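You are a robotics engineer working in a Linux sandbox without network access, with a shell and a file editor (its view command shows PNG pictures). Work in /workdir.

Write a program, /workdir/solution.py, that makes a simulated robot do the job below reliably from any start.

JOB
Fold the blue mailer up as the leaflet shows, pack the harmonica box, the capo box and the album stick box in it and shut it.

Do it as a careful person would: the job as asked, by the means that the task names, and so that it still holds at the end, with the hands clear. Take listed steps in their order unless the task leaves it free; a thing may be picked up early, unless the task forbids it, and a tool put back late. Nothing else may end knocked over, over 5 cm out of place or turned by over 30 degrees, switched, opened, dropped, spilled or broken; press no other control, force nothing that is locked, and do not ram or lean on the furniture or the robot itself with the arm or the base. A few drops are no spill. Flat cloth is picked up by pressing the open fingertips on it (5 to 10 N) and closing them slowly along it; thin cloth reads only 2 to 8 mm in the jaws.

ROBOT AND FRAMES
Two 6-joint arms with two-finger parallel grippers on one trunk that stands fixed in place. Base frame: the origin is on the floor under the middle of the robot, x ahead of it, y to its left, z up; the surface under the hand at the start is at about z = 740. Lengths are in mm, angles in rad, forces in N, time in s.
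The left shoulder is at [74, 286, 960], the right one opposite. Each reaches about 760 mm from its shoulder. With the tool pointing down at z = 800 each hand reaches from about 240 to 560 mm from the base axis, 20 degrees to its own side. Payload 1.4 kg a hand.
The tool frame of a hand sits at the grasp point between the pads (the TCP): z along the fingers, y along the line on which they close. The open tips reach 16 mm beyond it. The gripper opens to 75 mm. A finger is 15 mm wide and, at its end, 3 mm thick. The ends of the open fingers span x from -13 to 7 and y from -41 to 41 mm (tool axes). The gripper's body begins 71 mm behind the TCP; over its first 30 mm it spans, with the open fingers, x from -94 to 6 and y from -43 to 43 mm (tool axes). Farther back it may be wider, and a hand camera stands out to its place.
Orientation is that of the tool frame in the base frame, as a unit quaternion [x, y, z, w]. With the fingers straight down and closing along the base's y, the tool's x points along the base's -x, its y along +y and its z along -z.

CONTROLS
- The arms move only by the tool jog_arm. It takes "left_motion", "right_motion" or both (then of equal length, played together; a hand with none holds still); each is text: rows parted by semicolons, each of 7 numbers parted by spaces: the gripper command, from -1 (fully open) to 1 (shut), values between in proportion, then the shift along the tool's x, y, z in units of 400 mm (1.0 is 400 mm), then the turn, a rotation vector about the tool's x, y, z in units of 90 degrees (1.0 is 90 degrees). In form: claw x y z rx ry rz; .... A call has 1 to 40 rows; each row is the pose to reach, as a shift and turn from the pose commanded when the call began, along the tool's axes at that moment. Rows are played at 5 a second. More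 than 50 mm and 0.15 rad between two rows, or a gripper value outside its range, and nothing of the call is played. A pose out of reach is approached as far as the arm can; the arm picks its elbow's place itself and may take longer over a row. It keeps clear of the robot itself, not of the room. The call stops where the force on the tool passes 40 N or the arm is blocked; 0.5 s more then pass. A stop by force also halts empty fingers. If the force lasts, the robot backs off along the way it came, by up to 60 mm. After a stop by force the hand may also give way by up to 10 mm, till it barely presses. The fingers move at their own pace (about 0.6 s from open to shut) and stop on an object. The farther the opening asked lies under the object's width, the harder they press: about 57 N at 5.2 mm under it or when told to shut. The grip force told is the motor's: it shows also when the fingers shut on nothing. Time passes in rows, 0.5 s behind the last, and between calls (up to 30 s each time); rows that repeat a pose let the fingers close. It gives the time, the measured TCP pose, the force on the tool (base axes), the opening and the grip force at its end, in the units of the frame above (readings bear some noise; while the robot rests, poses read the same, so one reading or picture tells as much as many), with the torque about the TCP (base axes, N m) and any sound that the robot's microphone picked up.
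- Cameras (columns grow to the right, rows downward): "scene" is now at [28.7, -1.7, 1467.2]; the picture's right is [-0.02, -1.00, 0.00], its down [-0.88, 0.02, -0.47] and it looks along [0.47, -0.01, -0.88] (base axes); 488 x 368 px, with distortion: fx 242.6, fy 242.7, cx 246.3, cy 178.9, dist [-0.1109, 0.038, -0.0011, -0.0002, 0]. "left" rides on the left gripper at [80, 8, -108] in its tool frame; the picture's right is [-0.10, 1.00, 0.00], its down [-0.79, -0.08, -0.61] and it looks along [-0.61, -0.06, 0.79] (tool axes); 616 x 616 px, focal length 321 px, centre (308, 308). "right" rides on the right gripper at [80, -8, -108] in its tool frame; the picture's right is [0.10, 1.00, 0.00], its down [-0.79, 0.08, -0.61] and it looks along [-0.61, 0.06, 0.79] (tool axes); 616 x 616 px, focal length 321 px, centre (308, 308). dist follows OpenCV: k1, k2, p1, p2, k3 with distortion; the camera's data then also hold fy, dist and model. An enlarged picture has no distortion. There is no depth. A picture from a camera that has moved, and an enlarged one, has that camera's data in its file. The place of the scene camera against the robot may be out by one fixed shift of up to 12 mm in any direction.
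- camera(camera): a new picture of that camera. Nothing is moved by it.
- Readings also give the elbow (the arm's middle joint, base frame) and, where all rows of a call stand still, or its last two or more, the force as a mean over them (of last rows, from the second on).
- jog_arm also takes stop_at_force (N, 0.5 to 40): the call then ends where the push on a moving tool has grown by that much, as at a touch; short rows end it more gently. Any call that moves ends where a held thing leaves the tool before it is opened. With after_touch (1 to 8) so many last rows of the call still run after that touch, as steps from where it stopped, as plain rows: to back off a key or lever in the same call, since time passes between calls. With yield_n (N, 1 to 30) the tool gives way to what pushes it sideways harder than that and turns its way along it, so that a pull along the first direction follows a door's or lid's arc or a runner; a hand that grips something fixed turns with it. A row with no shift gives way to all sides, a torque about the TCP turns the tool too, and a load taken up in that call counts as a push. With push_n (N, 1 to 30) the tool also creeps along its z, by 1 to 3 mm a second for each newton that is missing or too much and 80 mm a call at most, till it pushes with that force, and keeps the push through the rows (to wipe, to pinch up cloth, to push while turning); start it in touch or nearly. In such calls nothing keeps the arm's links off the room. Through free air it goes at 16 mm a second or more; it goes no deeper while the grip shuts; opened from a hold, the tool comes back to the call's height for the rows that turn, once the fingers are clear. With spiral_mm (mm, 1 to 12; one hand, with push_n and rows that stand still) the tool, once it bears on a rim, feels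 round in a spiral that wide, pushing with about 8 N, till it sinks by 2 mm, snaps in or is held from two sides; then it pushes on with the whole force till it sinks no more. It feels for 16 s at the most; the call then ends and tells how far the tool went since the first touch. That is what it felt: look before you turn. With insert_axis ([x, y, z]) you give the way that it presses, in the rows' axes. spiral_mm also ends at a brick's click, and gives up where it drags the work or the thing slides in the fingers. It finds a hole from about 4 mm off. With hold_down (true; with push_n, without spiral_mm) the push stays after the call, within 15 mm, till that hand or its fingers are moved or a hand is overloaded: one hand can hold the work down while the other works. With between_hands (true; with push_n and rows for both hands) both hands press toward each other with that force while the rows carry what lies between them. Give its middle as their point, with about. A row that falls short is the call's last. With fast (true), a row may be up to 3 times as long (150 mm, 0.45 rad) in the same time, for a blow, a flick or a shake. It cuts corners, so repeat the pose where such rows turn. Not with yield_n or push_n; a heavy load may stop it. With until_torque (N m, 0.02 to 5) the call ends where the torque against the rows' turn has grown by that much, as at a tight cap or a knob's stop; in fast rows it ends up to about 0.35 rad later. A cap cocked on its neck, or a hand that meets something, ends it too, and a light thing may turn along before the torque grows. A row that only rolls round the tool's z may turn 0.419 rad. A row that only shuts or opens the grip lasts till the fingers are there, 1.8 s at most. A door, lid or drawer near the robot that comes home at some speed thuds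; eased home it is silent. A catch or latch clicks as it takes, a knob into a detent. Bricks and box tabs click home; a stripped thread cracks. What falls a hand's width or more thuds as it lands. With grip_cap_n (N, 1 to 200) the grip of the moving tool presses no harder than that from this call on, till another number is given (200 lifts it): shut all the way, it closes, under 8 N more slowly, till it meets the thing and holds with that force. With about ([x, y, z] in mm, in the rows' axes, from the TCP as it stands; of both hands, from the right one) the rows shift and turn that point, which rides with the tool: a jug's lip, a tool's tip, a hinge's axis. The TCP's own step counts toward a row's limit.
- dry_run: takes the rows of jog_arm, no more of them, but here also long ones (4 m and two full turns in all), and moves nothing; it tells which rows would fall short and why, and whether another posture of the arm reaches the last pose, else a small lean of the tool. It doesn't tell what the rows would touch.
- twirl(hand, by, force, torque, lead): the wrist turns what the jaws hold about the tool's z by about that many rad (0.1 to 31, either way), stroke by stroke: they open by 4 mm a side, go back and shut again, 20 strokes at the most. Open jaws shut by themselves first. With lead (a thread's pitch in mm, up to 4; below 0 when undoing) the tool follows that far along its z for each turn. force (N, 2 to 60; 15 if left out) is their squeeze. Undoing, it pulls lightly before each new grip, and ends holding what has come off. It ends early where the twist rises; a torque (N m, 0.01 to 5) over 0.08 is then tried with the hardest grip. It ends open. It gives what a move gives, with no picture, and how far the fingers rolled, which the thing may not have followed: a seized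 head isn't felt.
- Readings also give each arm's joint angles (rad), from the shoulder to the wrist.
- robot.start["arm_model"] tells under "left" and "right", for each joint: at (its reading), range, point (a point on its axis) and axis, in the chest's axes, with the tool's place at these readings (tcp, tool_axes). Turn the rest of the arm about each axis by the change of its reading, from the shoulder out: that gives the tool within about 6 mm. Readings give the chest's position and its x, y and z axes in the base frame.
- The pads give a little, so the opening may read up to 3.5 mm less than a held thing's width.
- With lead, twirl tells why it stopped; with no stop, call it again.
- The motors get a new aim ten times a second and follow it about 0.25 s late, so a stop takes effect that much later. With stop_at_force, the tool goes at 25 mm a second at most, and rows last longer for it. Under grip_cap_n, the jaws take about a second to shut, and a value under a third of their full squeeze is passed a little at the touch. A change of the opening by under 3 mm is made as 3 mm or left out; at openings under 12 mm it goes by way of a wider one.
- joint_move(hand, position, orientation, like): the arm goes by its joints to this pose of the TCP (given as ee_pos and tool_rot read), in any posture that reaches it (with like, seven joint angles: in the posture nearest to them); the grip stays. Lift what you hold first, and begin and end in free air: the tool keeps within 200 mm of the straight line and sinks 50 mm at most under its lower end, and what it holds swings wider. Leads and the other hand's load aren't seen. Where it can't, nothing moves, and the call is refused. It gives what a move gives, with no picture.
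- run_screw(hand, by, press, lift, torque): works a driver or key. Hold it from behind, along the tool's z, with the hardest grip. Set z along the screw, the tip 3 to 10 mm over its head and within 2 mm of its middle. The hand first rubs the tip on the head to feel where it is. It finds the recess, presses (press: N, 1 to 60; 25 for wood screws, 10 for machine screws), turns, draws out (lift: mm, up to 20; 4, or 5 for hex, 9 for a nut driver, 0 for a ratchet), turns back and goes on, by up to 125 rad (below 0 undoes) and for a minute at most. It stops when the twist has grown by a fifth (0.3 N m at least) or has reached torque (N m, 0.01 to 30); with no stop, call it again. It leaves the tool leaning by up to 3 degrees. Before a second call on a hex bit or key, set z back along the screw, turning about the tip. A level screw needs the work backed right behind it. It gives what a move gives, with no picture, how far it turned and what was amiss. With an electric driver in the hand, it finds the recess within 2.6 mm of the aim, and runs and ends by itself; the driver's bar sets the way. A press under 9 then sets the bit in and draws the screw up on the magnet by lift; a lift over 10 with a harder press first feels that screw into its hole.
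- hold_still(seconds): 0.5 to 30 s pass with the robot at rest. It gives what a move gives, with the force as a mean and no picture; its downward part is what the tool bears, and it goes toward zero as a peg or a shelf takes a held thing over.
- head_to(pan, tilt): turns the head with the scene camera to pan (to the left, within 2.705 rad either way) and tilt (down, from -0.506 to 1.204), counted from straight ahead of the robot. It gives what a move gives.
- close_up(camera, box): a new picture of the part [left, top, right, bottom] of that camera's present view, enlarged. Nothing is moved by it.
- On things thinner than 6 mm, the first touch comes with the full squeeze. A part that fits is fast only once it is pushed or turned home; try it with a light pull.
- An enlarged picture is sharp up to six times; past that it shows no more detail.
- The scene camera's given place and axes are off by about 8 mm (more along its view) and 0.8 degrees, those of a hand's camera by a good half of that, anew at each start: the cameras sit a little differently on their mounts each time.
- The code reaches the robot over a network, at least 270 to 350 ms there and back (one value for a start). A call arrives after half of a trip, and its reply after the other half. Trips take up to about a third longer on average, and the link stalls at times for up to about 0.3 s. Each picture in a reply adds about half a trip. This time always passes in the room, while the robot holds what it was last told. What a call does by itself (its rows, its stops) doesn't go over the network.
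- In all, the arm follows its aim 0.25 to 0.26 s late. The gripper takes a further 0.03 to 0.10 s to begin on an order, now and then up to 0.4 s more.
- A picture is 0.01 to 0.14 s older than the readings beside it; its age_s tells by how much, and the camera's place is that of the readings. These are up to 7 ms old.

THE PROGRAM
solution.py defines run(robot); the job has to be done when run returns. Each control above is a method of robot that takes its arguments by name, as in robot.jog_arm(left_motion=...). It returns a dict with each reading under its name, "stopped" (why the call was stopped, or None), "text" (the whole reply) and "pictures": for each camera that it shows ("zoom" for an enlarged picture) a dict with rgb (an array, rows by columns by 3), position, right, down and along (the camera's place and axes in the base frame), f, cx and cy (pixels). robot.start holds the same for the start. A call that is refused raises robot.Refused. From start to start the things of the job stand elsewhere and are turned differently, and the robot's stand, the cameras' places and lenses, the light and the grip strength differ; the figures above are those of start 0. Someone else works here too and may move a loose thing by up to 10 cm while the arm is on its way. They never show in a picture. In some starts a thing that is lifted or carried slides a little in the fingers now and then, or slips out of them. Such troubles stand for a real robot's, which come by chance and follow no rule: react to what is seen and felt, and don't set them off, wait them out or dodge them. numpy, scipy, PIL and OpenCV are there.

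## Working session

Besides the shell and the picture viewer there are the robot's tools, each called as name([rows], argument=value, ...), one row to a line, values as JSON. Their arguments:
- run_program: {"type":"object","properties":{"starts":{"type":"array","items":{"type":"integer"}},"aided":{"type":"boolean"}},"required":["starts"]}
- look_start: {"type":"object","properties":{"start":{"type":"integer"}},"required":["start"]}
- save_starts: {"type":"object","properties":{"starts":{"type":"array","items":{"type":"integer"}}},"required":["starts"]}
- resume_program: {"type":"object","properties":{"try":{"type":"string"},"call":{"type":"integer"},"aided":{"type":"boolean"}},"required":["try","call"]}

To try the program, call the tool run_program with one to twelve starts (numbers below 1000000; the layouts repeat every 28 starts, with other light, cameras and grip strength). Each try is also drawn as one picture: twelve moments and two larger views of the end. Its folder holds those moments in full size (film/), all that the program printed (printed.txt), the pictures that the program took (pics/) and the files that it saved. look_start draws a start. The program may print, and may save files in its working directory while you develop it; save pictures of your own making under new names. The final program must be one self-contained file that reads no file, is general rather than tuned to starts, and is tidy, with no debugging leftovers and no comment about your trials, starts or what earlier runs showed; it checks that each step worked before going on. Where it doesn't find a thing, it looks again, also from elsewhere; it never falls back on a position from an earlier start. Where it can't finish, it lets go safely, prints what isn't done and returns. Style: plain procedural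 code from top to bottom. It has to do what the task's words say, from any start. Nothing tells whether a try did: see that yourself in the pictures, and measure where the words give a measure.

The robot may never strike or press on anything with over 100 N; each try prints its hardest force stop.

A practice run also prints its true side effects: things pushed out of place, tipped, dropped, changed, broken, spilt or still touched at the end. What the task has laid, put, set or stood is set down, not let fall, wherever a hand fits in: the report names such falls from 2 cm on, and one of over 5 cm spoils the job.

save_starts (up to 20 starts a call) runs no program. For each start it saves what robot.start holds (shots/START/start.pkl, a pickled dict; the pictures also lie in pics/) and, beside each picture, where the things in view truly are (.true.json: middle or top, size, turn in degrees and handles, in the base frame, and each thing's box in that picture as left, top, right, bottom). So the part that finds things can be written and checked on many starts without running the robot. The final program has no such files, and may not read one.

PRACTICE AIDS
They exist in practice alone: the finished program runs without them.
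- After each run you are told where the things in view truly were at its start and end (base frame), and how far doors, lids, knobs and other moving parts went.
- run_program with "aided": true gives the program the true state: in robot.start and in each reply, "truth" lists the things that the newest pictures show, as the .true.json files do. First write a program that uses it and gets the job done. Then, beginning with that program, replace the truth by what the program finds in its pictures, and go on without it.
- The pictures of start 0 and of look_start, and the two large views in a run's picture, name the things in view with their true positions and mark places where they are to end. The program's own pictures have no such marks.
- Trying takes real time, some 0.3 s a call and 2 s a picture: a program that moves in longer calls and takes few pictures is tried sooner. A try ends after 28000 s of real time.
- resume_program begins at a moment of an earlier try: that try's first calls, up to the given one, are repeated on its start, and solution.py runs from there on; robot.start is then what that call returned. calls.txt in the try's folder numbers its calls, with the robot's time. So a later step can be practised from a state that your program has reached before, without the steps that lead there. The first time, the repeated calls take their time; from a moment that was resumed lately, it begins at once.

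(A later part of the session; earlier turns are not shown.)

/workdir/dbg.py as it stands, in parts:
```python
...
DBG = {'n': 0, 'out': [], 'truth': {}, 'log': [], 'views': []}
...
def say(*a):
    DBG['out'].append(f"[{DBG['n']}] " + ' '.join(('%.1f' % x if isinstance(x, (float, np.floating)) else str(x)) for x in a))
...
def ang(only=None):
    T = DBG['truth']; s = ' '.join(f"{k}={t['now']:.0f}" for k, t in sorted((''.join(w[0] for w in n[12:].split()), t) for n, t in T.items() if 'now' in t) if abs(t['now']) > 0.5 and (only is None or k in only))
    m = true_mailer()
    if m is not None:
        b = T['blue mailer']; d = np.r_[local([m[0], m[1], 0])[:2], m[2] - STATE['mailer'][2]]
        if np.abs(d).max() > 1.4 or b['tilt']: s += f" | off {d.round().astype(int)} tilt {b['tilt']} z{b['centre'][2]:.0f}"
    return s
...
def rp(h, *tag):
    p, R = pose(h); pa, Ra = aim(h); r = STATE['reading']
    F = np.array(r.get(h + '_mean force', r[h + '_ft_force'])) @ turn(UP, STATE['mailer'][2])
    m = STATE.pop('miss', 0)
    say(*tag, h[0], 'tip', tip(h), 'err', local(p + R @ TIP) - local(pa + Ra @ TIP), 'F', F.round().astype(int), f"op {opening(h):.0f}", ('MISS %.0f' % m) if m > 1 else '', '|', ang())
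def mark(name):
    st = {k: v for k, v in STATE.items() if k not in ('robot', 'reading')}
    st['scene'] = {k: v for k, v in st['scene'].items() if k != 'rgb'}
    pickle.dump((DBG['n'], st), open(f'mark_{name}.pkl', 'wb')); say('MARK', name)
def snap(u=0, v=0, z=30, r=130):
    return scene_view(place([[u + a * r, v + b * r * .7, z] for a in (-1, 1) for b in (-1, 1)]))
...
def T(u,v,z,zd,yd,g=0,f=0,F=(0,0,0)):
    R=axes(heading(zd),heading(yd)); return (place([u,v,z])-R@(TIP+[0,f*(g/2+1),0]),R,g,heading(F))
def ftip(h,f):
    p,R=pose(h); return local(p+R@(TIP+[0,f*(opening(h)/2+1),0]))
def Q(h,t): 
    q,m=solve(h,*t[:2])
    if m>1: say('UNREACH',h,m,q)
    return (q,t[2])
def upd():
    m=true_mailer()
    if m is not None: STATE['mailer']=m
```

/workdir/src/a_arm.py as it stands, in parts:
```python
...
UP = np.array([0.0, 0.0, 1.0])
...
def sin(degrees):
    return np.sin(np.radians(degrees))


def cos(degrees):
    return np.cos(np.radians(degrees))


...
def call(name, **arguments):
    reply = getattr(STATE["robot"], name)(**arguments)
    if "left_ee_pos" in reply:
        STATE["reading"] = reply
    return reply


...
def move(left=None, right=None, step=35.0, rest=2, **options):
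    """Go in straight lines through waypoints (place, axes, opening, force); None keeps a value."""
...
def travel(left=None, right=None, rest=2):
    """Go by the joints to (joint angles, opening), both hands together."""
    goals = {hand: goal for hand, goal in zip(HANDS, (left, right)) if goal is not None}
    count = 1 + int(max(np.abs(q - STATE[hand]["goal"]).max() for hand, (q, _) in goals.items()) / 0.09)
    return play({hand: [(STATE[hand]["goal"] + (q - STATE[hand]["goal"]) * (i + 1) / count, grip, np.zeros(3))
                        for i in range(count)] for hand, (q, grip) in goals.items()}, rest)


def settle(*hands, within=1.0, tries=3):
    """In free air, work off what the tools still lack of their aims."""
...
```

```bash
cd /workdir && cat src/b_see.py && cat dbg.py && cat build.py
```

```text
# ---------------------------------------------------------------- cameras

CARD = 2.8
# Free edges of the flat blank's right half, as runs of (u, v) with the card on their left.
BLANK_EDGES = [
    [(11, -131.8), (100.5, -131.8)],
    [(100.5, -130), (130, -127.7), (154.4, -114), (154.4, -66)],
    [(156, -60.2), (176.6, -60.2)],
    [(176.6, -56.3), (253.3, -53), (253.3, -43)],
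    [(253.3, -18), (253.3, 18)],
    [(253.3, 43), (253.3, 53), (176.6, 56.4)],
    [(176.6, 60.3), (156, 60.3)],
    [(154.4, 66), (154.4, 114.3), (130, 128.1), (115, 129.4)],
    [(125.8, 145.2), (135.9, 154.2), (145.6, 166.6), (155, 181.6), (155, 215.7), (92.3, 238.4)],
    [(87.2, 247), (87.2, 288)],
    [(64, 310.9), (0, 310.9)],
]
CAMERA_AT = {"left": np.array([80.0, 8.0, -108.0]), "right": np.array([80.0, -8.0, -108.0])}


def view_of(picture):
    """A camera as a dict with its place, its axes as columns, and its lens."""
    view = {key: picture[key] for key in ("rgb", "f", "cx", "cy", "fy", "dist") if key in picture}
    columns = np.column_stack([picture["right"], picture["down"], picture["along"]])
    view.update(at=np.array(picture["position"], float), axes=Rotation.from_matrix(columns).as_matrix())
    return view


def project(view, points):
    x, y, depth = ((np.atleast_2d(points) - view["at"]) @ view["axes"]).T
    depth = np.maximum(depth, 1e-3)
    x, y = x / depth, y / depth
    if "dist" in view:
        k1, k2, p1, p2, k3 = view["dist"]
        r2 = x * x + y * y
        scale = 1 + k1 * r2 + k2 * r2 ** 2 + k3 * r2 ** 3
        x, y = (x * scale + 2 * p1 * x * y + p2 * (r2 + 2 * x * x),
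                y * scale + p1 * (r2 + 2 * y * y) + 2 * p2 * x * y)
    return np.column_stack([view["cx"] + view["f"] * x, view["cy"] + view.get("fy", view["f"]) * y])


def nudged(view, change):
    return dict(view, at=view["at"] + change[:3], axes=spin(change[3:]) @ view["axes"])


def scene_view(points=None):
    """A picture of the scene camera, enlarged round these points if any are given."""
    if points is None:
        picture = call("camera", camera="scene")["pictures"]["scene"]
    else:
        pixels = project(STATE["scene"], points)
        low, high = pixels.min(0) - 4, pixels.max(0) + 4
        size = STATE["scene_size"]
        half = np.clip(((high - low) / size).max(), 1 / 6, 1) * size / 2
        middle = np.clip((low + high) / 2, half, size - half)
        box = np.round(np.r_[middle - half, middle + half]).astype(int)
        picture = call("close_up", camera="scene", box=box.tolist())["pictures"]["zoom"]
    return dict(view_of(picture), at=STATE["scene"]["at"], axes=STATE["scene"]["axes"])


def hand_camera(hand, q, errors=None):
    """Place and axes of a hand's camera at these joint angles."""
    errors = STATE[hand]["errors"] if errors is None else errors
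    p, tool = true_chain(hand, q, errors)[:2]
    at, looks = STATE[hand]["camera"]
    return p + tool @ (at + errors[12:15]), tool @ spin(errors[15:18]) @ looks


def hand_view(hand):
    view = view_of(call("camera", camera=hand)["pictures"][hand])
    view["at"], view["axes"] = hand_camera(hand, joints(hand))
    view["hand"], view["joints"], view["opening"] = hand, joints(hand), opening(hand)
    return view


def blueness(rgb):
    soft = cv2.GaussianBlur(rgb.astype(np.float32), (0, 0), 0.8)
    return (soft[..., 2] - soft[..., 0]) / (soft[..., 2] + soft[..., 0] + 12), soft[..., 0]


def from_above(view, image, height, corner, size, grain):
    """An image laid out on a level plane: rows along x and columns along y from `corner`."""
    x, y = np.meshgrid(corner[0] + grain * np.arange(size[0]), corner[1] + grain * np.arange(size[1]), indexing="ij")
    pixels = project(view, np.column_stack([x.ravel(), y.ravel(), np.full(x.size, height)])) - 0.5
    pixels = pixels.reshape(*size, 2).astype(np.float32)
    return cv2.remap(image, pixels[..., 0], pixels[..., 1], cv2.INTER_LINEAR)


def place(points):
    """From the mailer's frame to the room."""
    x, y, yaw = STATE["mailer"]
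    return np.asarray(points, float) @ turn(UP, yaw).T + [x, y, TABLE]


def heading(directions):
    """Directions from the mailer's frame to the room."""
    return np.asarray(directions, float) @ turn(UP, STATE["mailer"][2]).T


def blank_outline():
    points, outward = [], []
    for run in BLANK_EDGES:
        for a, b in zip(np.array(run[:-1], float), np.array(run[1:], float)):
            along = unit(b - a)
            for distance in np.arange(2.5, np.linalg.norm(b - a) - 2.4, 4):
                u, v = a + distance * along
                points += [(u, v, CARD), (-u, v, CARD)]
                outward += [(along[1], -along[0], 0), (-along[1], -along[0], 0)]
    return np.array(points), np.array(outward)


def find_blank(view):
    """Set the mailer's pose to where the blank's shape best covers the blue; gives the share covered."""
    grain, corner, size = 4.0, np.array([-100.0, -800.0]), (300, 400)
    blue = from_above(view, (blueness(view["rgb"])[0] > 0).astype(np.float32), TABLE + CARD, corner, size, grain)
    half = np.array([point for run in BLANK_EDGES for point in run], float)
    shape = np.vstack([half, half[::-1] * [-1, 1]])
    best = (-1, None)
    for yaw in np.arange(-180, 180, 3.0):
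        stamp = np.zeros((171, 171), np.float32)
        corners = (shape @ turn(UP, yaw)[:2, :2].T / grain + 85)[:, ::-1]
        cv2.fillPoly(stamp, [np.round(corners * 16).astype(np.int32)], 1.0, shift=4)
        cover = cv2.filter2D(blue, -1, stamp / stamp.sum(), borderType=cv2.BORDER_CONSTANT)
        cell = np.unravel_index(cover.argmax(), size)
        if cover[cell] > best[0]:
            best = (cover[cell], np.r_[corner + grain * np.array(cell), yaw])
    STATE["mailer"] = best[1]
    return best[0]


def blue_edges(view, points, outward, maps, reach):
    """Near each outline point, the pixel where blue card gives way to the table."""
    pixels = project(view, points)
    along = project(view, points + 0.5 * np.cross(UP, outward)) - pixels
    normal = np.column_stack([along[:, 1], -along[:, 0]])
    normal /= np.linalg.norm(normal, axis=1)[:, None] + 1e-9
    normal *= np.sign(((project(view, points + 0.5 * outward) - pixels) * normal).sum(1))[:, None]
    steps = np.arange(-reach - 4, reach + 4.01, 0.5)
    grid = pixels[:, None] + steps[None, :, None] * normal[:, None] - 0.5
    blue, red = (map_coordinates(m, [grid[..., 1], grid[..., 0]], order=1, cval=np.nan) for m in maps)
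    border = (blue[:, :-16] > 0) & (blue[:, 16:] < -0.2) & (red[:, 16:] > np.maximum(1.5 * red[:, :-16], 40))
    slope = np.nan_to_num(blue[:, 7:-9] - blue[:, 9:-7])
    score = slope * border * (1 - 0.3 * np.abs(steps[8:-8]) / max(reach, 30))
    each, peak = np.arange(len(points)), np.clip(score.argmax(1), 1, score.shape[1] - 2)
    before, top, after = (slope[each, peak + i] for i in (-1, 0, 1))
    offset = steps[8:-8][peak] + 0.5 * np.clip(0.5 * (after - before) / np.maximum(2 * top - before - after, 1e-6), -1, 1)
    return pixels + offset[:, None] * normal, normal, score[each, peak] > 0.02


def camera_on_blank(view, reaches):
    """The camera's pose from the flat blank's outline, with the fit's weight matrix; None if it fails."""
    points, outward = blank_outline()
    points, outward, maps = place(points), heading(outward), blueness(view["rgb"])
    for reach in reaches:
        found, normal, good = blue_edges(view, points, outward, maps, reach)
        if good.sum() < 50:
            return None

        def gaps(change):
            return ((project(nudged(view, change), points[good]) - found[good]) * normal[good]).sum(1)

        change = np.zeros(6)
        for k in range(6):
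            gap = gaps(change)
            slopes = np.column_stack([(gaps(change + d) - gap) / d.sum() for d in np.diag([0.1] * 3 + [1e-4] * 3)])
            weight = 1 / (1 + (gap / max(0.7, reach / (3 + 2 * k))) ** 2)
            firmness = slopes.T @ (slopes * weight[:, None])
            change -= np.linalg.solve(firmness + reach * np.diag([0.01] * 3 + [10] * 3), slopes.T @ (weight * gap))
        gap = gaps(change)
        view = nudged(view, change)
    if (np.abs(gap) < 1.2).sum() < max(60, 0.75 * len(gap)):
        return None
    return dict(view, firmness=firmness)


def fit_arm(hand, sights):
    """Joint offsets, mounting error and camera error that explain the camera poses seen."""
    spread = np.r_[[0.02, 0.025, 0.025, 0.06, 0.04, 0.03], [15, 12, 6], [0.008, 0.008, 0.015], [6] * 3, [0.007] * 3]
    usual = np.r_[np.zeros(10), -0.012, np.zeros(7)]
    floor = np.diag([0.4] * 3 + [0.002] * 3) ** 2
    whiten = [np.linalg.inv(np.linalg.cholesky(2 * np.linalg.inv(s["firmness"]) + floor)) for s in sights]

    def misfit(scaled):
        errors, rows = usual + scaled * spread, [scaled]
        for sight, weight in zip(sights, whiten):
            at, looks = hand_camera(hand, sight["joints"], errors)
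            rows.append(weight @ np.r_[at - sight["at"], spin_of(looks @ sight["axes"].T)])
        return np.concatenate(rows)

    fit = least_squares(misfit, (STATE[hand]["errors"] - usual) / spread, loss="soft_l1", f_scale=2.0, max_nfev=30)
    STATE[hand]["errors"] = usual + fit.x * spread
    return np.abs(fit.fun[18:]).reshape(-1, 6).max(1)


def calibrate_arm(hand):
    """Look at the flat blank from several sides and fit the arm's errors to the pictures."""
    side = 1 if hand == "right" else -1
    foot = STATE[hand]["point"][0]
    sights = []
    # tip place in the mailer's frame, lean outward and inward from the shoulder, roll
    for u, v, z, out, inward, roll in (
            (60, 40, 190, 0, 0, 0), (150, 40, 110, 10, 30, -60), (20, -10, 100, 35, 10, 0), (-30, 60, 120, 15, -25, 60),
            (60, 150, 110, 5, 0, -75), (130, 10, 90, -15, 35, 10), (40, 40, 130, 30, 20, 70), (80, 60, 90, 10, -20, -20),
            (100, 0, 160, 10, 0, 30), (0, 100, 160, 25, 10, -30), (120, 100, 150, 20, 0, 0)):
        p = place([side * u, v, z])
        p[0] = max(p[0], 290)
        ahead = unit((p - foot) * [1, 1, 0])
        across = np.cross(UP, ahead)
        for extra in (0, 10, 20, 30, 40):
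            tool = (turn(across, -out - extra) @ turn(ahead, side * inward) @ axes(-UP, across) @ turn(UP, side * roll))
            q, miss = solve(hand, p, tool, margin=0.15)
            if miss < 1:
                break
        if miss > 1 or not travel(**{hand: (q, 0.0)}, rest=4):
            continue
        note_lag(hand)
        sight = camera_on_blank(hand_view(hand), (45, 45, 25, 12, 6, 3, 3) if len(sights) < 3 else (25, 12, 6, 3, 3))
        if sight is not None:
            sights.append(sight)
            misfits = fit_arm(hand, sights)
        if len(sights) >= 8:
            break
    return len(sights) >= 5 and np.median(misfits) < 2.5 and (misfits > 5).sum() <= 1


def calibrate_scene():
    """Find the blank and set the scene camera's pose by its outline."""
    STATE["scene"] = view_of(call("camera", camera="scene")["pictures"]["scene"])
    STATE["scene_size"] = np.array(STATE["scene"]["rgb"].shape[1::-1], float)
    if find_blank(STATE["scene"]) < 0.6:
        return False
    outline = place(blank_outline()[0])
    view = camera_on_blank(scene_view(outline + 0.08 * (outline - outline.mean(0))), (14, 8, 4, 3, 3))
    if view is None:
        return False
    STATE["scene"].update(at=view["at"], axes=view["axes"])
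    return True


def begin(robot):
    STATE.clear()
    STATE.update(robot=robot, reading=robot.start)
    for hand in HANDS:
        set_up_arm(hand, robot.start)
        view = view_of(robot.start["pictures"][hand])
        p, tool = pose(hand)
        STATE[hand]["camera"] = (CAMERA_AT[hand], tool.T @ view["axes"])
        swing(hand, park_angles(hand))


def survey():
    """Find the blank and calibrate the cameras and arms on it."""
    for _ in range(3):
        if not calibrate_scene():
            continue
        for hand in HANDS[::-1]:
            good = calibrate_arm(hand)
            move(**{hand: (aim(hand)[0] + 60 * UP,)}, rest=0)
            travel(**{hand: (park_angles(hand), 0.0)})
            if not good:
                break
        else:
            return
    raise Trouble("the flat mailer was not found")


# ======== practice only
import pickle, base64, zlib, traceback, time
np.set_printoptions(precision=1, suppress=True, linewidth=220)
DBG = {'n': 0, 'out': [], 'truth': {}, 'log': [], 'views': []}
_call = call
def say(*a):
    DBG['out'].append(f"[{DBG['n']}] " + ' '.join(('%.1f' % x if isinstance(x, (float, np.floating)) else str(x)) for x in a))
def call(name, **kw):
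    r = _call(name, **kw); DBG['n'] += 1
    if r.get('truth'): DBG['truth'] = {t['name']: t for t in r['truth']}
    for l in r['text'].split('\n'):
        if not l.startswith(('left_', 'right_', 'chest', 'head', 'clock', 'taken', 'left joints', 'right joints')) and name not in ('close_up', 'camera'): say('  >>', l[:200])
    if r.get('stopped'): say('  >> STOP', r['stopped'])
    DBG['log'].append((DBG['n'], name, {h: (joints(h), STATE[h]['sent'], STATE[h]['goal'], opening(h)) for h in HANDS if h in STATE}, r.get('truth'), STATE.get('mailer')))
    return r
_scene_view, _hand_view = scene_view, hand_view
def keep(v):
    ok, b = cv2.imencode('.png', v['rgb'])
    DBG['views'].append(dict({k: x for k, x in v.items() if k != 'rgb'}, png=b, n=DBG['n'], truth=dict(DBG['truth']), mailer=np.array(STATE.get('mailer', 0)), folds=dict(STATE.get('folds', {})), arms={h: (true_chain(h, joints(h)), opening(h)) for h in HANDS}))
    return v
def scene_view(points=None): return keep(_scene_view(points))
def hand_view(hand): return keep(_hand_view(hand))
def local(p):
    x, y, yaw = STATE['mailer']; return (np.asarray(p, float) - [x, y, TABLE]) @ turn(UP, yaw)
def true_mailer():
    T = DBG['truth']
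    if 'blue mailer' not in T: return None
    b = T['blue mailer']; m = np.array([b['centre'][0], b['centre'][1], b['yaw']])
    if 'true0' not in STATE: STATE['true0'] = (m, np.array(STATE['mailer']))
    t0, m0 = STATE['true0']
    d = turn(UP, m0[2] - t0[2])[:2, :2] @ (m[:2] - t0[:2])
    return np.r_[m0[:2] + d, m0[2] + m[2] - t0[2]]
def ang(only=None):
    T = DBG['truth']; s = ' '.join(f"{k}={t['now']:.0f}" for k, t in sorted((''.join(w[0] for w in n[12:].split()), t) for n, t in T.items() if 'now' in t) if abs(t['now']) > 0.5 and (only is None or k in only))
    m = true_mailer()
    if m is not None:
        b = T['blue mailer']; d = np.r_[local([m[0], m[1], 0])[:2], m[2] - STATE['mailer'][2]]
        if np.abs(d).max() > 1.4 or b['tilt']: s += f" | off {d.round().astype(int)} tilt {b['tilt']} z{b['centre'][2]:.0f}"
    return s
def tip(h):
    p, R = pose(h); return local(p + R @ TIP)
def rp(h, *tag):
    p, R = pose(h); pa, Ra = aim(h); r = STATE['reading']
    F = np.array(r.get(h + '_mean force', r[h + '_ft_force'])) @ turn(UP, STATE['mailer'][2])
    m = STATE.pop('miss', 0)
    say(*tag, h[0], 'tip', tip(h), 'err', local(p + R @ TIP) - local(pa + Ra @ TIP), 'F', F.round().astype(int), f"op {opening(h):.0f}", ('MISS %.0f' % m) if m > 1 else '', '|', ang())
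def mark(name):
    st = {k: v for k, v in STATE.items() if k not in ('robot', 'reading')}
    st['scene'] = {k: v for k, v in st['scene'].items() if k != 'rgb'}
    pickle.dump((DBG['n'], st), open(f'mark_{name}.pkl', 'wb')); say('MARK', name)
def snap(u=0, v=0, z=30, r=130):
    return scene_view(place([[u + a * r, v + b * r * .7, z] for a in (-1, 1) for b in (-1, 1)]))
def run(robot):
    try:
        if RESUME:
            DBG['n'], st = pickle.loads(zlib.decompress(base64.b64decode(RESUME)))
            STATE.clear(); STATE.update(st); STATE.update(robot=robot, reading=robot.start)
            for h in HANDS: STATE[h].setdefault('force',np.zeros(3))
            if 'left_ee_pos' not in robot.start: call('hold_still', seconds=0.5)
        else:
            begin(robot)
        experiment()
    except BaseException:
        say(traceback.format_exc()); print(traceback.format_exc()[-600:])
    finally:
        open('out.txt', 'w').write('\n'.join(DBG['out']) + '\n')
        pickle.dump((DBG['log'], DBG['views']), open('log.pkl', 'wb'))
def T(u,v,z,zd,yd,g=0,f=0,F=(0,0,0)):
    R=axes(heading(zd),heading(yd)); return (place([u,v,z])-R@(TIP+[0,f*(g/2+1),0]),R,g,heading(F))
def ftip(h,f):
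    p,R=pose(h); return local(p+R@(TIP+[0,f*(opening(h)/2+1),0]))
def Q(h,t): 
    q,m=solve(h,*t[:2])
    if m>1: say('UNREACH',h,m,q)
    return (q,t[2])
def upd():
    m=true_mailer()
    if m is not None: STATE['mailer']=m
import sys,glob,pickle,zlib,base64
src=''.join(open(f).read() for f in sorted(glob.glob('/workdir/src/*.py')))
if len(sys.argv)>1 and sys.argv[1]!='final':
    res='None'
    if len(sys.argv)>2:
        d=glob.glob(f'/workdir/runs/{sys.argv[2]}*')[0]
        b=open(f'{d}/mark_{sys.argv[3]}.pkl','rb').read()
        res=repr(base64.b64encode(zlib.compress(b)).decode()); print('try',d.split('/')[-1],'call',pickle.loads(b)[0])
    src+=open('/workdir/dbg.py').read()+f'RESUME={res}\n'+open(sys.argv[1]).read()
open('/workdir/solution.py','w').write(src)
compile(src,'solution.py','exec')
```

```bash
cd /workdir && cat e5.py; echo ------; cat e6.py; echo -----; cat mont.py; cat off.py; ls runs; ls start0/pics
```

```text
def experiment():
    zr=[-0.6,0.3,-1]
    travel(right=Q('right',T(20,0,100,zr,[-1,0,0])),left=Q('left',T(-265,0,100,[0,0,-1],[-1,0,0])))
    move(right=T(20,0,10,zr,[-1,0,0])); settle('right'); move(right=[T(20,0,2,zr,[-1,0,0]),T(20,0,2,zr,[-1,0,0],F=(0,0,-14))]); rp('right')
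    for tilt,g,push in ((5,50,4),(20,50,4),(40,50,4),(58,50,4),(58,50,8),(5,50,8),(30,50,8),(10,0,8)):
        upd()
        zl=[sin(tilt),0,-cos(tilt)]; yl=[-1,0,0]; f=1 if g else 0
        L=lambda u,z,F=(0,0,0): T(u,0,z,zl,yl,g,f,F)
        move(left=L(-265,25)); settle('left'); move(left=[L(-262,2),L(-262,0,(0,0,-2))],step=10)
        rp('left','== tilt',tilt,'g',g,'push',push,ftip('left',f))
        move(left=[L(-253,0,(2,0,-2)),L(-253,0,(push,0,-2))],step=4); rp('left',ftip('left',f))
        for z in (3,8,16):
            move(left=L(-252,z,(push,0,0.5)),step=2); rp('left',z,ftip('left',f))
        snap(-220,0,0,70)
        move(left=L(-275,25))
------
def experiment():
    zr=[-0.6,0.3,-1]
    travel(right=Q('right',T(50,0,100,zr,[-1,0,0])),left=Q('left',T(-265,0,100,[0,0,-1],[-1,0,0])))
    move(right=T(50,0,10,zr,[-1,0,0])); settle('right'); move(right=[T(50,0,2,zr,[-1,0,0]),T(50,0,2,zr,[-1,0,0],F=(0,0,-14))]); rp('right')
    def L(r,a,tilt,F=(0,0,0),g=40): return T(-103.3-r*cos(a),0,1.4+r*sin(a),[sin(tilt),0,-cos(tilt)],[-1,0,0],g,1,F)
    move(left=L(162,8,15)); settle('left'); move(left=[L(160,0,15),L(160,-0.5,15,(0,0,-2)),L(150,-0.5,15,(2,0,-2)),L(150,-0.5,15,(6,0,-2))],step=4); rp('left')
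    move(left=[L(150,3,15,(6,0,.5))],step=2); rp('left')
    move(left=[L(150,7,45,(4,0,.5))],step=2); rp('left')
    move(left=[L(135,7,50),L(125,15,50,g=0)],step=5); rp('left'); snap(-150,0,40,110)
    move(left=[L(100,25,55,g=0)],step=5); rp('left')
    for a in (50,70,90,110,130):
        move(left=[L(62,a-20,55,g=0),L(62,a,55,g=0)],step=6); rp('left',a)
        if a in(90,130): snap(-100,0,60,110)
        move(left=L(75,max(25,a-55),55,g=0),step=10); rp('left','back')
        call('hold_still',seconds=3); say(ang())
    move(left=[L(160,10,50,g=0),L(200,30,10,g=0)]); say(ang()); snap(-100,0,60,110)
    call('hold_still',seconds=20); say(ang())
    # front wall
    def Fw(r,a,tilt,F=(0,0,0),g=40): return T(-40,-59-r*cos(a),1.4+r*sin(a),[0,sin(tilt),-cos(tilt)],[0,1,0],g,-1,F)
    move(left=T(-240,-100,200,[0,0,-1],[-1,0,0]))
    move(left=[Fw(170,70,10),Fw(85,15,15)]); settle('left'); move(left=[Fw(82,0,15),Fw(82,-1,15,(0,0,-2)),Fw(73,-1,15,(0,2,-2)),Fw(73,-1,15,(0,6,-2))],step=4); rp('left')
    move(left=[Fw(73,6,15,(0,6,.5))],step=2); rp('left')
    move(left=[Fw(73,20,25,(0,4,.5))],step=2); rp('left')
    move(left=[Fw(65,25,32),Fw(60,35,32,g=0)],step=4); rp('left')
    for a in (50,70,90,110,130,150):
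        move(left=[Fw(58,a-15,32,g=0),Fw(58,a,32,g=0)],step=6); rp('left',a)
        move(left=Fw(62,max(20,a-55),32,g=0),step=10); rp('left','back')
        call('hold_still',seconds=3); say(ang())
    move(left=Fw(100,40,20,g=0)); say(ang())
    call('hold_still',seconds=30); say(ang())
-----
import sys,glob,numpy as np,cv2,os
# usage: mont.py run cols [scale] nums...
run=sys.argv[1]
run=sorted(glob.glob('runs/*'))[-1] if run=='last' else glob.glob(f'runs/{run}*')[0]
cols=int(sys.argv[2]); sc=float(sys.argv[3])
fs=sorted(glob.glob(run+'/pics/*.png'))
sel=sys.argv[4:]
if sel:
    out=[]
    for s in sel:
        a,b=(s.split('-')+[s])[:2] if '-' in s else (s,s)
        out+=[f for f in fs if int(a)<=int(os.path.basename(f).split('_')[0])<=int(b)]
    fs=out
else: fs=[f for f in fs if not os.path.basename(f).startswith('000')]
L=[]
for f in fs:
    im=cv2.imread(f); 
    im=(255*(im/255.)**0.7).astype(np.uint8)
    k=sc*488/im.shape[1]; im=cv2.resize(im,None,fx=k,fy=k,interpolation=cv2.INTER_AREA if k<1 else cv2.INTER_CUBIC)
    cv2.putText(im,os.path.basename(f)[:-4],(3,14),0,0.5,(0,255,255),1); L.append(im)
rows=[]
for i in range(0,len(L),cols):
    r=L[i:i+cols]; H=max(x.shape[0] for x in r); Wd=L[0].shape[1]
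    r=[cv2.copyMakeBorder(x[:,:Wd],0,H-x.shape[0],0,max(0,Wd-x.shape[1]),0) for x in r]+[np.zeros((H,Wd,3),np.uint8)]*(cols-len(r))
    rows.append(np.hstack(r))
cv2.imwrite('tmp/m.png',np.vstack(rows)); print(run,len(L))
# offline helpers
import pickle,glob,sys,numpy as np,cv2
exec(''.join(open(f).read() for f in sorted(glob.glob('/workdir/src/*.py'))))
np.set_printoptions(precision=1,suppress=True,linewidth=220)
def start(s=0):
    st=pickle.load(open(f'/workdir/shots/{s}/start.pkl','rb')); STATE.update(reading=st)
    for h in HANDS: set_up_arm(h,st)
    return st
def rundir(r): return sorted(glob.glob('/workdir/runs/*'))[-1] if r=='last' else glob.glob(f'/workdir/runs/{r}*')[0]
def loadrun(r):
    L,V=pickle.load(open(rundir(r)+'/log.pkl','rb'))
    for v in V: v['rgb']=cv2.imdecode(v['png'],1)
    return L,V
def loadmark(r,m):
    n,st=pickle.load(open(f'{rundir(r)}/mark_{m}.pkl','rb')); STATE.update(st); return n
003_start0
004_start0
005_start0
006_start0
006_start9
007_start0
008_start0
009_start0
010_start0
011_start0
000_left.json
000_left.png
000_right.json
000_right.png
000_scene.json
000_scene.png
```

View /workdir/start0/pics/000_scene.png

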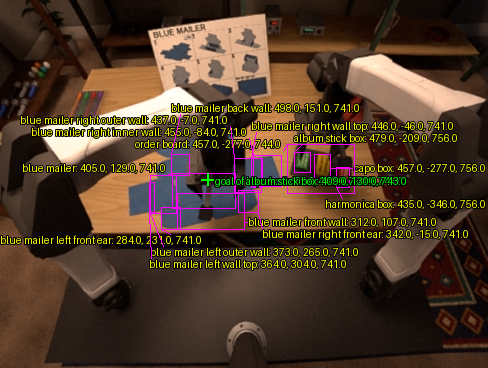

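```bash
cd /workdir && cat > e7.py <<'EOF'
def E(hinge,out,sign,r,a,tilt,g=40,push=0,up=0,f=None):
    out=np.array(out,float); rad=out*cos(a)+UP*sin(a); tan=-out*sin(a)+UP*cos(a)
    p=np.array(hinge,float)+rad*r
    return T(*p,-out*sin(tilt)-UP*cos(tilt),sign*out,g,sign if f is None else f,-push*rad+up*tan)
def now(n): return DBG['truth'].get('blue mailer '+n,{}).get('now',-99)
def hold(h,u,v,zr,yd,N=18):
    move(**{h:T(u,v,40,zr,yd)}); move(**{h:T(u,v,10,zr,yd)}); settle(h); move(**{h:[T(u,v,2,zr,yd),T(u,v,2,zr,yd,F=(0,0,-N))]}); rp(h,'hold')
def experiment():
    zr=[-0.8,0.1,-1]
    H=[-30,-59,1.4]; F=lambda *a,**k: E(H,[0,-1,0],-1,*a,**k)
    travel(right=Q('right',T(20,40,100,zr,[-1,0,0])),left=Q('left',F(130,55,15)))
    hold('right',-10,40,zr,[-1,0,0])
    for tilt,push in ((20,6),(20,9),(20,13),(10,13),(10,17)):
        upd()
        move(left=F(86,12,tilt)); settle('left'); move(left=[F(82,0,tilt),F(82,-1,tilt,up=-2),F(73,-1,tilt,push=2,up=-2),F(73,-1,tilt,push=push,up=-2)],step=4); rp('left','==',tilt,push,ftip('left',-1))
        for a in (2,5,10):
            move(left=F(73,a,tilt,push=push,up=1),step=1); rp('left',a,ftip('left',-1))
        if now('front wall')>5: break
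        move(left=F(90,20,tilt))
    snap(0,-70,20,110)
    for a in (18,26,34):
        move(left=F(73,a,tilt,push=push*.6,up=1),step=2); rp('left',a,ftip('left',-1))
    snap(0,-70,20,110)
    move(left=F(55,34,30),step=3); rp('left',ftip('left',-1))
    mark('under')
    for a in (50,70,90):
        move(left=[F(55,a-10,30,g=60),F(55,a,30,g=60)],step=4); rp('left',a,ftip('left',-1))
        move(left=[F(55,a-20,30,g=60),F(62,max(15,a-50),30,g=60)],step=8); rp('left','back')
        call('hold_still',seconds=3); say(ang())
    snap(0,-70,20,110)
    call('hold_still',seconds=30); say(ang())
EOF
python3 build.py e7.py 007 cal
```

```text
try 007_start0 call 41
```

resume_program(try="007_start0", call=41, aided=true)

```text
start 0: the program ran to its end; ended at 252 s after 70 calls; force stops 0; side effects: band mailer is still touched; picture: runs/012_start0/film.png
truly, at the start (base frame, mm): blue mailer middle [405.0, 129.0, 741.0], turned -77.0 degrees; harmonica box middle [435.0, -346.0, 756.0], turned 162.0 degrees; blue mailer inside top [409.0, 130.0, 743.0], turned -77.0 degrees; capo box middle [457.0, -277.0, 756.0], turned 162.0 degrees; album stick box middle [479.0, -209.0, 756.0], turned 162.0 degrees; blue mailer front wall middle [312.0, 107.0, 741.0], turned to 0.0 degrees (shut 90.0, open 0.0); blue mailer right front ear middle [342.0, -15.0, 741.0], turned to -0.0 degrees (shut 90.0, open 0.0); order board middle [457.0, -277.0, 744.0], turned 162.0 degrees; blue mailer right inner wall middle [455.0, -84.0, 741.0], turned to 0.0 degrees (shut 90.0, open 0.0); blue mailer right wall top middle [446.0, -46.0, 741.0], turned to 0.0 degrees (shut 90.0, open 0.0); blue mailer left front ear middle [284.0, 231.0, 741.0], turned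 to -0.0 degrees (shut 90.0, open 0.0); blue mailer right outer wall middle [437.0, -7.0, 741.0], turned to -0.0 degrees (shut 90.0, open 0.0); blue mailer left outer wall middle [373.0, 265.0, 741.0], turned to -0.0 degrees (shut 90.0, open 0.0); blue mailer back wall middle [498.0, 151.0, 741.0], turned to -0.0 degrees (shut 90.0, open 0.0); blue mailer right back ear middle [525.0, 28.0, 741.0], turned to 0.0 degrees (shut 90.0, open 0.0); blue mailer left wall top middle [364.0, 304.0, 741.0], turned to 0.0 degrees (shut 90.0, open 0.0)
truly, at the end (base frame, mm): blue mailer middle [410.0, 127.0, 741.0], turned -78.0 degrees; harmonica box middle [435.0, -346.0, 756.0], turned 162.0 degrees; blue mailer inside top [414.0, 128.0, 743.0], turned -78.0 degrees; album stick box middle [479.0, -209.0, 756.0], turned 162.0 degrees; blue mailer back wall middle [503.0, 147.0, 741.0], turned to -0.0 degrees (shut 90.0, open 0.0); blue mailer front wall middle [317.0, 107.0, 741.0], turned to -0.0 degrees (shut 90.0, open 0.0); blue mailer left front ear middle [291.0, 230.0, 742.0], turned to 0.0 degrees (shut 90.0, open 0.0); blue mailer right back ear middle [529.0, 24.0, 742.0], turned to 0.1 degrees (shut 90.0, open 0.0); blue mailer left back ear middle [475.0, 271.0, 742.0], turned to 0.0 degrees (shut 90.0, open 0.0); blue mailer right outer wall middle [440.0, -10.0, 742.0], turned to 0.0 degrees (shut 90.0, open 0.0); blue mailer lid middle [595.0, 168.0, 742.0], turned to 0.0 degrees (shut 90.0, open 0.0); blue mailer left outer wall middle [380.0, 264.0, 742.0], turned to 0.0 degrees (shut 90.0, open 0.0); blue mailer right front ear middle [345.0, -17.0, 742.0], turned to 0.0 degrees (shut 90.0, open 0.0); blue mailer right wall top middle [448.0, -49.0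, 742.0], turned to -0.1 degrees (shut 90.0, open 0.0); blue mailer right lid wing middle [620.0, 51.0, 742.0], turned to 0.0 degrees (shut 90.0, open 0.0); blue mailer left wall top middle [371.0, 303.0, 742.0], turned to 0.0 degrees (shut 90.0, open 0.0)
truly, parts that move: blue mailer front wall turns from 90 (shut) to 0 (open) degrees: 0 at the start, 0 to 12.5 on the way, -0 at the end; blue mailer right front ear turns from 90 (shut) to 0 (open) degrees: -0 at the start, -0 to -0 on the way, 0 at the end; blue mailer right inner wall turns from 90 (shut) to 0 (open) degrees: 0 at the start, 0 to 0 on the way, 0 at the end; blue mailer right wall top turns from 90 (shut) to 0 (open) degrees: 0 at the start, -0.1 to 0 on the way, -0.1 at the end; blue mailer left front ear turns from 90 (shut) to 0 (open) degrees: -0 at the start, -0 to -0 on the way, 0 at the end; blue mailer right outer wall turns from 90 (shut) to 0 (open) degrees: -0 at the start, -0 to 1.2 on the way, 0 at the end; blue mailer left outer wall turns from 90 (shut) to 0 (open) degrees: -0 at the start, -0 to 1.2 on the way, 0 at the end; blue mailer back wall turns from 90 (shut) to 0 (open) degrees: -0 at the start, -0 to 6.2 on the way, -0 at the end
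```

```bash
cd /workdir && cat $(ls -d runs/* | tail -1)/out.txt; python3 mont.py last 3 1.0
```

```text
[41] UNREACH right 1.2 [0.6 1.4 0.2 1.2 1.  0.4]
[48] hold r tip [-7.2 42.   0.5] err [ 2.6  2.4 -1.6] F [ 3 -1 21] op 0 MISS 3 |  | off [ 2 -8  0] tilt 0 z741
[52] == 20 6 [ -29.9 -132.3    0.5] l tip [ -29.8 -112.3    7.5] err [ 0.3 -0.1  0.2] F [-1 -6  4] op 40  | 
[53]   >> left hand out of reach, approached as far as the arm can: row 1 (row 1: the arm would meet the other arm; short by 12.0 mm and 0.017 rad)
[54] 2 [ -30.3 -133.4    0.7] l tip [ -30.1 -113.6    7.6] err [-0.3 -1.3  0. ] F [ 0 -2  2] op 40  | 
[55] 5 [ -30.5 -131.9    7. ] l tip [ -30.5 -112.    14.2] err [-0.5  0.  -0.8] F [ 1 -4 -2] op 40  | fw=4
[56]   >> left hand out of reach, approached as far as the arm can: row 3 (row 3: the arm would meet the other arm; short by 5.0 mm and 0.0 rad)
[57] 10 [ -30.1 -133.3    6.5] l tip [ -30.2 -113.5   13.5] err [ 0.6 -1.4 -0.7] F [1 0 0] op 40  | fw=1
[63]   >> left hand out of reach, approached as far as the arm can: row 11 (row 11: the arm would meet the other arm; short by 13.0 mm and 0.052 rad)
[64] == 20 9 [ -29.6 -133.     0.7] l tip [ -29.6 -113.2    7.6] err [-0.2 -1.7 -0.2] F [-1 -2  2] op 40  | 
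[65] 2 [ -29.8 -131.1    4.3] l tip [ -29.9 -111.    11.6] err [0.1 1.2 0.4] F [ 1 -5 -2] op 41  | fw=3
[66]   >> left hand out of reach, approached as far as the arm can: row 2 (row 2: the arm would meet the other arm; short by 5.0 mm and 0.0 rad)
[67] 5 [ -29.7 -133.     3.3] l tip [ -29.7 -113.2   10.3] err [ 0.2 -2.1 -1.3] F [0 0 0] op 40  | fw=3
[68]   >> left hand out of reach, approached as far as the arm can: row 4 (row 4: the arm would meet the other arm; short by 7.0 mm and 0.017 rad)
[69] 10 [ -27.8 -127.7    9.5] l tip [ -27.9 -108.1   17. ] err [ 0.4 -0.5 -0. ] F [0 0 0] op 40  | fw=1
[75]   >> left hand out of reach, approached as far as the arm can: row 11 (row 11: the arm would meet the other arm; short by 16.0 mm and 0.07 rad)
[76] == 20 13 [ -29.4 -133.4    0.9] l tip [ -29.2 -113.6    7.8] err [ 0.5 -0.9  0.3] F [-1 -2  2] op 40  | fw=1
[77]   >> left hand out of reach, approached as far as the arm can: row 3 (row 3: the arm would meet the other arm; short by 9.0 mm and 0.035 rad)
[78] 2 [ -30.  -133.3    2.5] l tip [ -29.9 -113.5    9.4] err [ 0.5 -1.7 -1. ] F [ 0 -1  0] op 40  | fw=2
[79]   >> left hand out of reach, approached as far as the arm can: row 2 (row 2: the arm would meet the other arm; short by 8.0 mm and 0.035 rad)
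[80] 5 [ -29.8 -133.8    3.2] l tip [ -29.6 -114.    10.2] err [ 0.5 -1.5 -0.7] F [ 0 -2 -1] op 40  | fw=3
[81]   >> left hand out of reach, approached as far as the arm can: row 3 (row 3: the arm would meet the other arm; short by 6.0 mm and 0.017 rad)
[82] 10 [ -29.7 -133.2    4.2] l tip [ -29.7 -113.4   11.2] err [ 0.9 -0.4 -0.1] F [ 1 -1  0] op 40  | fw=4
[87] == 10 13 [ -32.4 -120.2    1.3] l tip [-32.3 -99.3   5.7] err [-2.3 12.   1.9] F [-2 -7  1] op 41  | fw=2 | off [ 2 11 -1] tilt 0 z741
[88] 2 [ -32.6 -119.1    5.7] l tip [-32.6 -98.3  10.2] err [-2.6 13.   2.6] F [-2 -8 -2] op 41  | fw=5 | off [ 1 11 -1] tilt 0 z741
[89] 5 [ -31.9 -118.7    8.1] l tip [-31.9 -97.9  12.7] err [-1.9 13.1  1.3] F [-2 -7 -3] op 41  | fw=6 | off [ 1 11 -1] tilt 0 z742
[90] 10 [ -32.3 -118.6   12.3] l tip [-32.3 -97.8  16.9] err [-2.3 12.5 -0.8] F [-1 -7 -3] op 41  | fw=10 | off [ 1 11 -1] tilt 0 z742
[92] 18 [ -32.2 -118.8   21.7] l tip [-32.1 -98.1  26.2] err [-2.1  9.7 -1.4] F [-1 -4 -3] op 40  | bw=3 fw=10 | off [ 1 11 -1] tilt 3 z744
[93] 26 [ -32.5 -117.3   29. ] l tip [-32.5 -96.6  33.3] err [-2.5  7.3 -3.7] F [-1 -4 -3] op 40  | bw=4 fw=12 low=1 row=1 | off [ 1 11 -1] tilt 5 z746
[94] 34 [ -32.6 -115.9   35.8] l tip [-32.6 -95.1  39.7] err [-2.6  3.7 -6.2] F [ 0 -4 -4] op 40  | bw=6 fw=12 low=1 row=1 | off [ 1 11 -1] tilt 6 z748
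[96] [ -31.7 -105.1   29.9] l tip [-31.7 -86.9  40.3] err [-1.7 -0.5 -2.3] F [0 0 1] op 40  |  | off [ 1 11 -1] tilt 0 z741
[96] MARK under
[97] 50 [-29.  -94.5  44.3] l tip [-29.1 -67.6  59.8] err [ 0.9 -0.1  0.8] F [ 0  0 -2] op 60  |  | off [ 1 11 -1] tilt 0 z741
[98] back l tip [-31.9 -92.9  31.7] err [-1.9 -0.9 -1.3] F [0 0 1] op 60  |  | off [ 1 11 -1] tilt 0 z741
[99]  | off [ 1 11 -1] tilt 0 z741
[100]   >> left hand out of reach, approached as far as the arm can: row 4 (row 4: the arm would meet the other arm; short by 4.0 mm and 0.0 rad)
[101] 70 [ -28.2 -111.    26.1] l tip [-28.3 -84.2  41.7] err [-0.3 -0.1 -0.5] F [1 0 0] op 60  |  | off [ 1 11 -1] tilt 0 z741
[102]   >> left hand out of reach, approached as far as the arm can: row 1 (row 1: the arm would meet the other arm; short by 7.0 mm and 0.017 rad)
[103] back l tip [-29.4 -82.3  43.4] err [ 0.1 -0.4  0.3] F [ 1  0 -1] op 60  |  | off [ 1 11 -1] tilt 0 z741
[104]  | off [ 1 11 -1] tilt 0 z741
[105]   >> left hand out of reach, approached as far as the arm can: row 1 (row 1: the arm would meet the other arm; short by 6.0 mm and 0.017 rad)
[106] 90 [ -29.7 -108.6   27.8] l tip [-29.8 -81.8  43.4] err [0. 0. 0.] F [ 0 -1  0] op 60  |  | off [ 1 11 -1] tilt 0 z741
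[107]   >> left hand out of reach, approached as far as the arm can: row 1 (row 1: the arm would meet the other arm; short by 7.0 mm and 0.017 rad)
[108] back l tip [-30.4 -79.6  44.7] err [ 0.4 -0.3  0.1] F [ 0  1 -1] op 60  |  | off [ 1 11 -1] tilt 0 z741
[109]  | off [ 1 11 -1] tilt 0 z741
[111]  | off [ 1 11 -1] tilt 0 z741
runs/012_start0 3
```

```bash
cd /workdir && cat >> dbg.py <<'EOF'
def E(hinge,out,sign,r,a,tilt,g=40,push=0,up=0,f=None):
    out=np.array(out,float); rad=out*cos(a)+UP*sin(a); tan=-out*sin(a)+UP*cos(a)
    p=np.array(hinge,float)+rad*r
    return T(*p,-out*sin(tilt)-UP*cos(tilt),sign*out,g,sign if f is None else f,-push*rad+up*tan)
def now(n): return DBG['truth'].get('blue mailer '+n,{}).get('now',-99)
def hold(h,u,v,zr,yd,N=18):
    move(**{h:T(u,v,40,zr,yd)}); move(**{h:T(u,v,10,zr,yd)}); settle(h); move(**{h:[T(u,v,2,zr,yd),T(u,v,2,zr,yd,F=(0,0,-N))]}); rp(h,'hold')
EOF
cat > e8.py <<'EOF'
def experiment():
    zr=[-0.7,-0.1,-1]; yr=[0,-1,0]
    H=[-30,59,1.4]; F=lambda *a,**k: E(H,[0,-1,0],-1,*a,**k)
    travel(right=Q('right',T(0,90,110,zr,yr)),left=Q('left',F(230,25,15)))
    hold('right',-30,85,zr,yr)
    for tilt,push in ((15,6),(15,9),(15,13)):
        upd()
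        move(left=F(204,5,tilt)); settle('left'); move(left=[F(200,0,tilt),F(200,-.4,tilt,up=-2),F(191,-.4,tilt,push=2,up=-2),F(191,-.4,tilt,push=push,up=-2)],step=4); rp('left','==',tilt,push,ftip('left',-1))
        for a in (1,2.5,5):
            move(left=F(191,a,tilt,push=push,up=1),step=1); rp('left',a,ftip('left',-1))
        if now('back wall')>1: break
        move(left=F(205,8,tilt))
    for a,t in ((10,20),(15,28),(20,32),(25,32)):
        move(left=F(190,a,t,push=push*.8,up=1),step=3); rp('left',a,ftip('left',-1))
    snap(0,-40,50,130)
    move(left=F(180,21,32,push=2,up=1),step=3); rp('left',ftip('left',-1))
    snap(0,-40,50,130)
    mark('under')
    move(left=F(180,21,32,g=0,f=0),step=3,rest=6); rp('left')
    snap(0,-40,50,130)
EOF
python3 build.py e8.py 007 cal
```

```text
try 007_start0 call 41
```

resume_program(try="007_start0", call=41, aided=true)

```text
start 0: the program ran to its end; ended at 202 s after 49 calls; force stops 0; side effects: none; picture: runs/013_start0/film.png
truly, at the start (base frame, mm): blue mailer middle [405.0, 129.0, 741.0], turned -77.0 degrees; harmonica box middle [435.0, -346.0, 756.0], turned 162.0 degrees; blue mailer inside top [409.0, 130.0, 743.0], turned -77.0 degrees; capo box middle [457.0, -277.0, 756.0], turned 162.0 degrees; album stick box middle [479.0, -209.0, 756.0], turned 162.0 degrees; blue mailer front wall middle [312.0, 107.0, 741.0], turned to 0.0 degrees (shut 90.0, open 0.0); blue mailer right front ear middle [342.0, -15.0, 741.0], turned to -0.0 degrees (shut 90.0, open 0.0); order board middle [457.0, -277.0, 744.0], turned 162.0 degrees; blue mailer right inner wall middle [455.0, -84.0, 741.0], turned to 0.0 degrees (shut 90.0, open 0.0); blue mailer right wall top middle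 [446.0, -46.0, 741.0], turned to 0.0 degrees (shut 90.0, open 0.0); blue mailer left front ear middle [284.0, 231.0, 741.0], turned to -0.0 degrees (shut 90.0, open 0.0); blue mailer right outer wall middle [437.0, -7.0, 741.0], turned to -0.0 degrees (shut 90.0, open 0.0); blue mailer left outer wall middle [373.0, 265.0, 741.0], turned to -0.0 degrees (shut 90.0, open 0.0); blue mailer back wall middle [498.0, 151.0, 741.0], turned to -0.0 degrees (shut 90.0, open 0.0); blue mailer right back ear middle [525.0, 28.0, 741.0], turned to 0.0 degrees (shut 90.0, open 0.0); blue mailer left wall top middle [364.0, 304.0, 741.0], turned to 0.0 degrees (shut 90.0, open 0.0)
truly, at the end (base frame, mm): blue mailer middle [466.0, 138.0, 742.0], turned -76.0 degrees; harmonica box middle [435.0, -346.0, 756.0], turned 162.0 degrees; blue mailer inside top [470.0, 139.0, 743.0], turned -76.0 degrees; album stick box middle [479.0, -209.0, 756.0], turned 162.0 degrees; blue mailer front wall middle [373.0, 116.0, 742.0], turned to -0.0 degrees (shut 90.0, open 0.0); blue mailer left front ear middle [345.0, 239.0, 742.0], turned to 0.0 degrees (shut 90.0, open 0.0); blue mailer back wall middle [559.0, 161.0, 742.0], turned to -0.0 degrees (shut 90.0, open 0.0); blue mailer right front ear middle [404.0, -7.0, 742.0], turned to 0.0 degrees (shut 90.0, open 0.0); blue mailer right outer wall middle [499.0, 2.0, 742.0], turned to -0.0 degrees (shut 90.0, open 0.0); blue mailer left outer wall middle [433.0, 274.0, 742.0], turned to -0.0 degrees (shut 90.0, open 0.0); blue mailer right back ear middle [587.0, 37.0, 742.0], turned to 0.0 degrees (shut 90.0, open 0.0); blue mailer right wall top middle [508.0, -37.0, 742.0], turned to 0.0 degrees (shut 90.0, open 0.0); blue mailer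 left back ear middle [528.0, 283.0, 742.0], turned to 0.0 degrees (shut 90.0, open 0.0); blue mailer left wall top middle [424.0, 313.0, 742.0], turned to 0.0 degrees (shut 90.0, open 0.0); blue mailer right inner wall middle [517.0, -75.0, 742.0], turned to 0.0 degrees (shut 90.0, open 0.0); blue mailer lid middle [650.0, 183.0, 741.0], turned to 0.0 degrees (shut 90.0, open 0.0)
truly, parts that move: blue mailer front wall turns from 90 (shut) to 0 (open) degrees: 0 at the start, 0 to 0 on the way, -0 at the end; blue mailer right front ear turns from 90 (shut) to 0 (open) degrees: -0 at the start, -0 to -0 on the way, 0 at the end; blue mailer right inner wall turns from 90 (shut) to 0 (open) degrees: 0 at the start, 0 to 0 on the way, 0 at the end; blue mailer right wall top turns from 90 (shut) to 0 (open) degrees: 0 at the start, 0 to 0 on the way, 0 at the end; blue mailer left front ear turns from 90 (shut) to 0 (open) degrees: -0 at the start, -0 to -0 on the way, 0 at the end; blue mailer right outer wall turns from 90 (shut) to 0 (open) degrees: -0 at the start, -0 to -0 on the way, -0 at the end; blue mailer left outer wall turns from 90 (shut) to 0 (open) degrees: -0 at the start, -0 to -0 on the way, -0 at the end; blue mailer back wall turns from 90 (shut) to 0 (open) degrees: -0 at the start, -0 to -0 on the way, -0 at the end
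```

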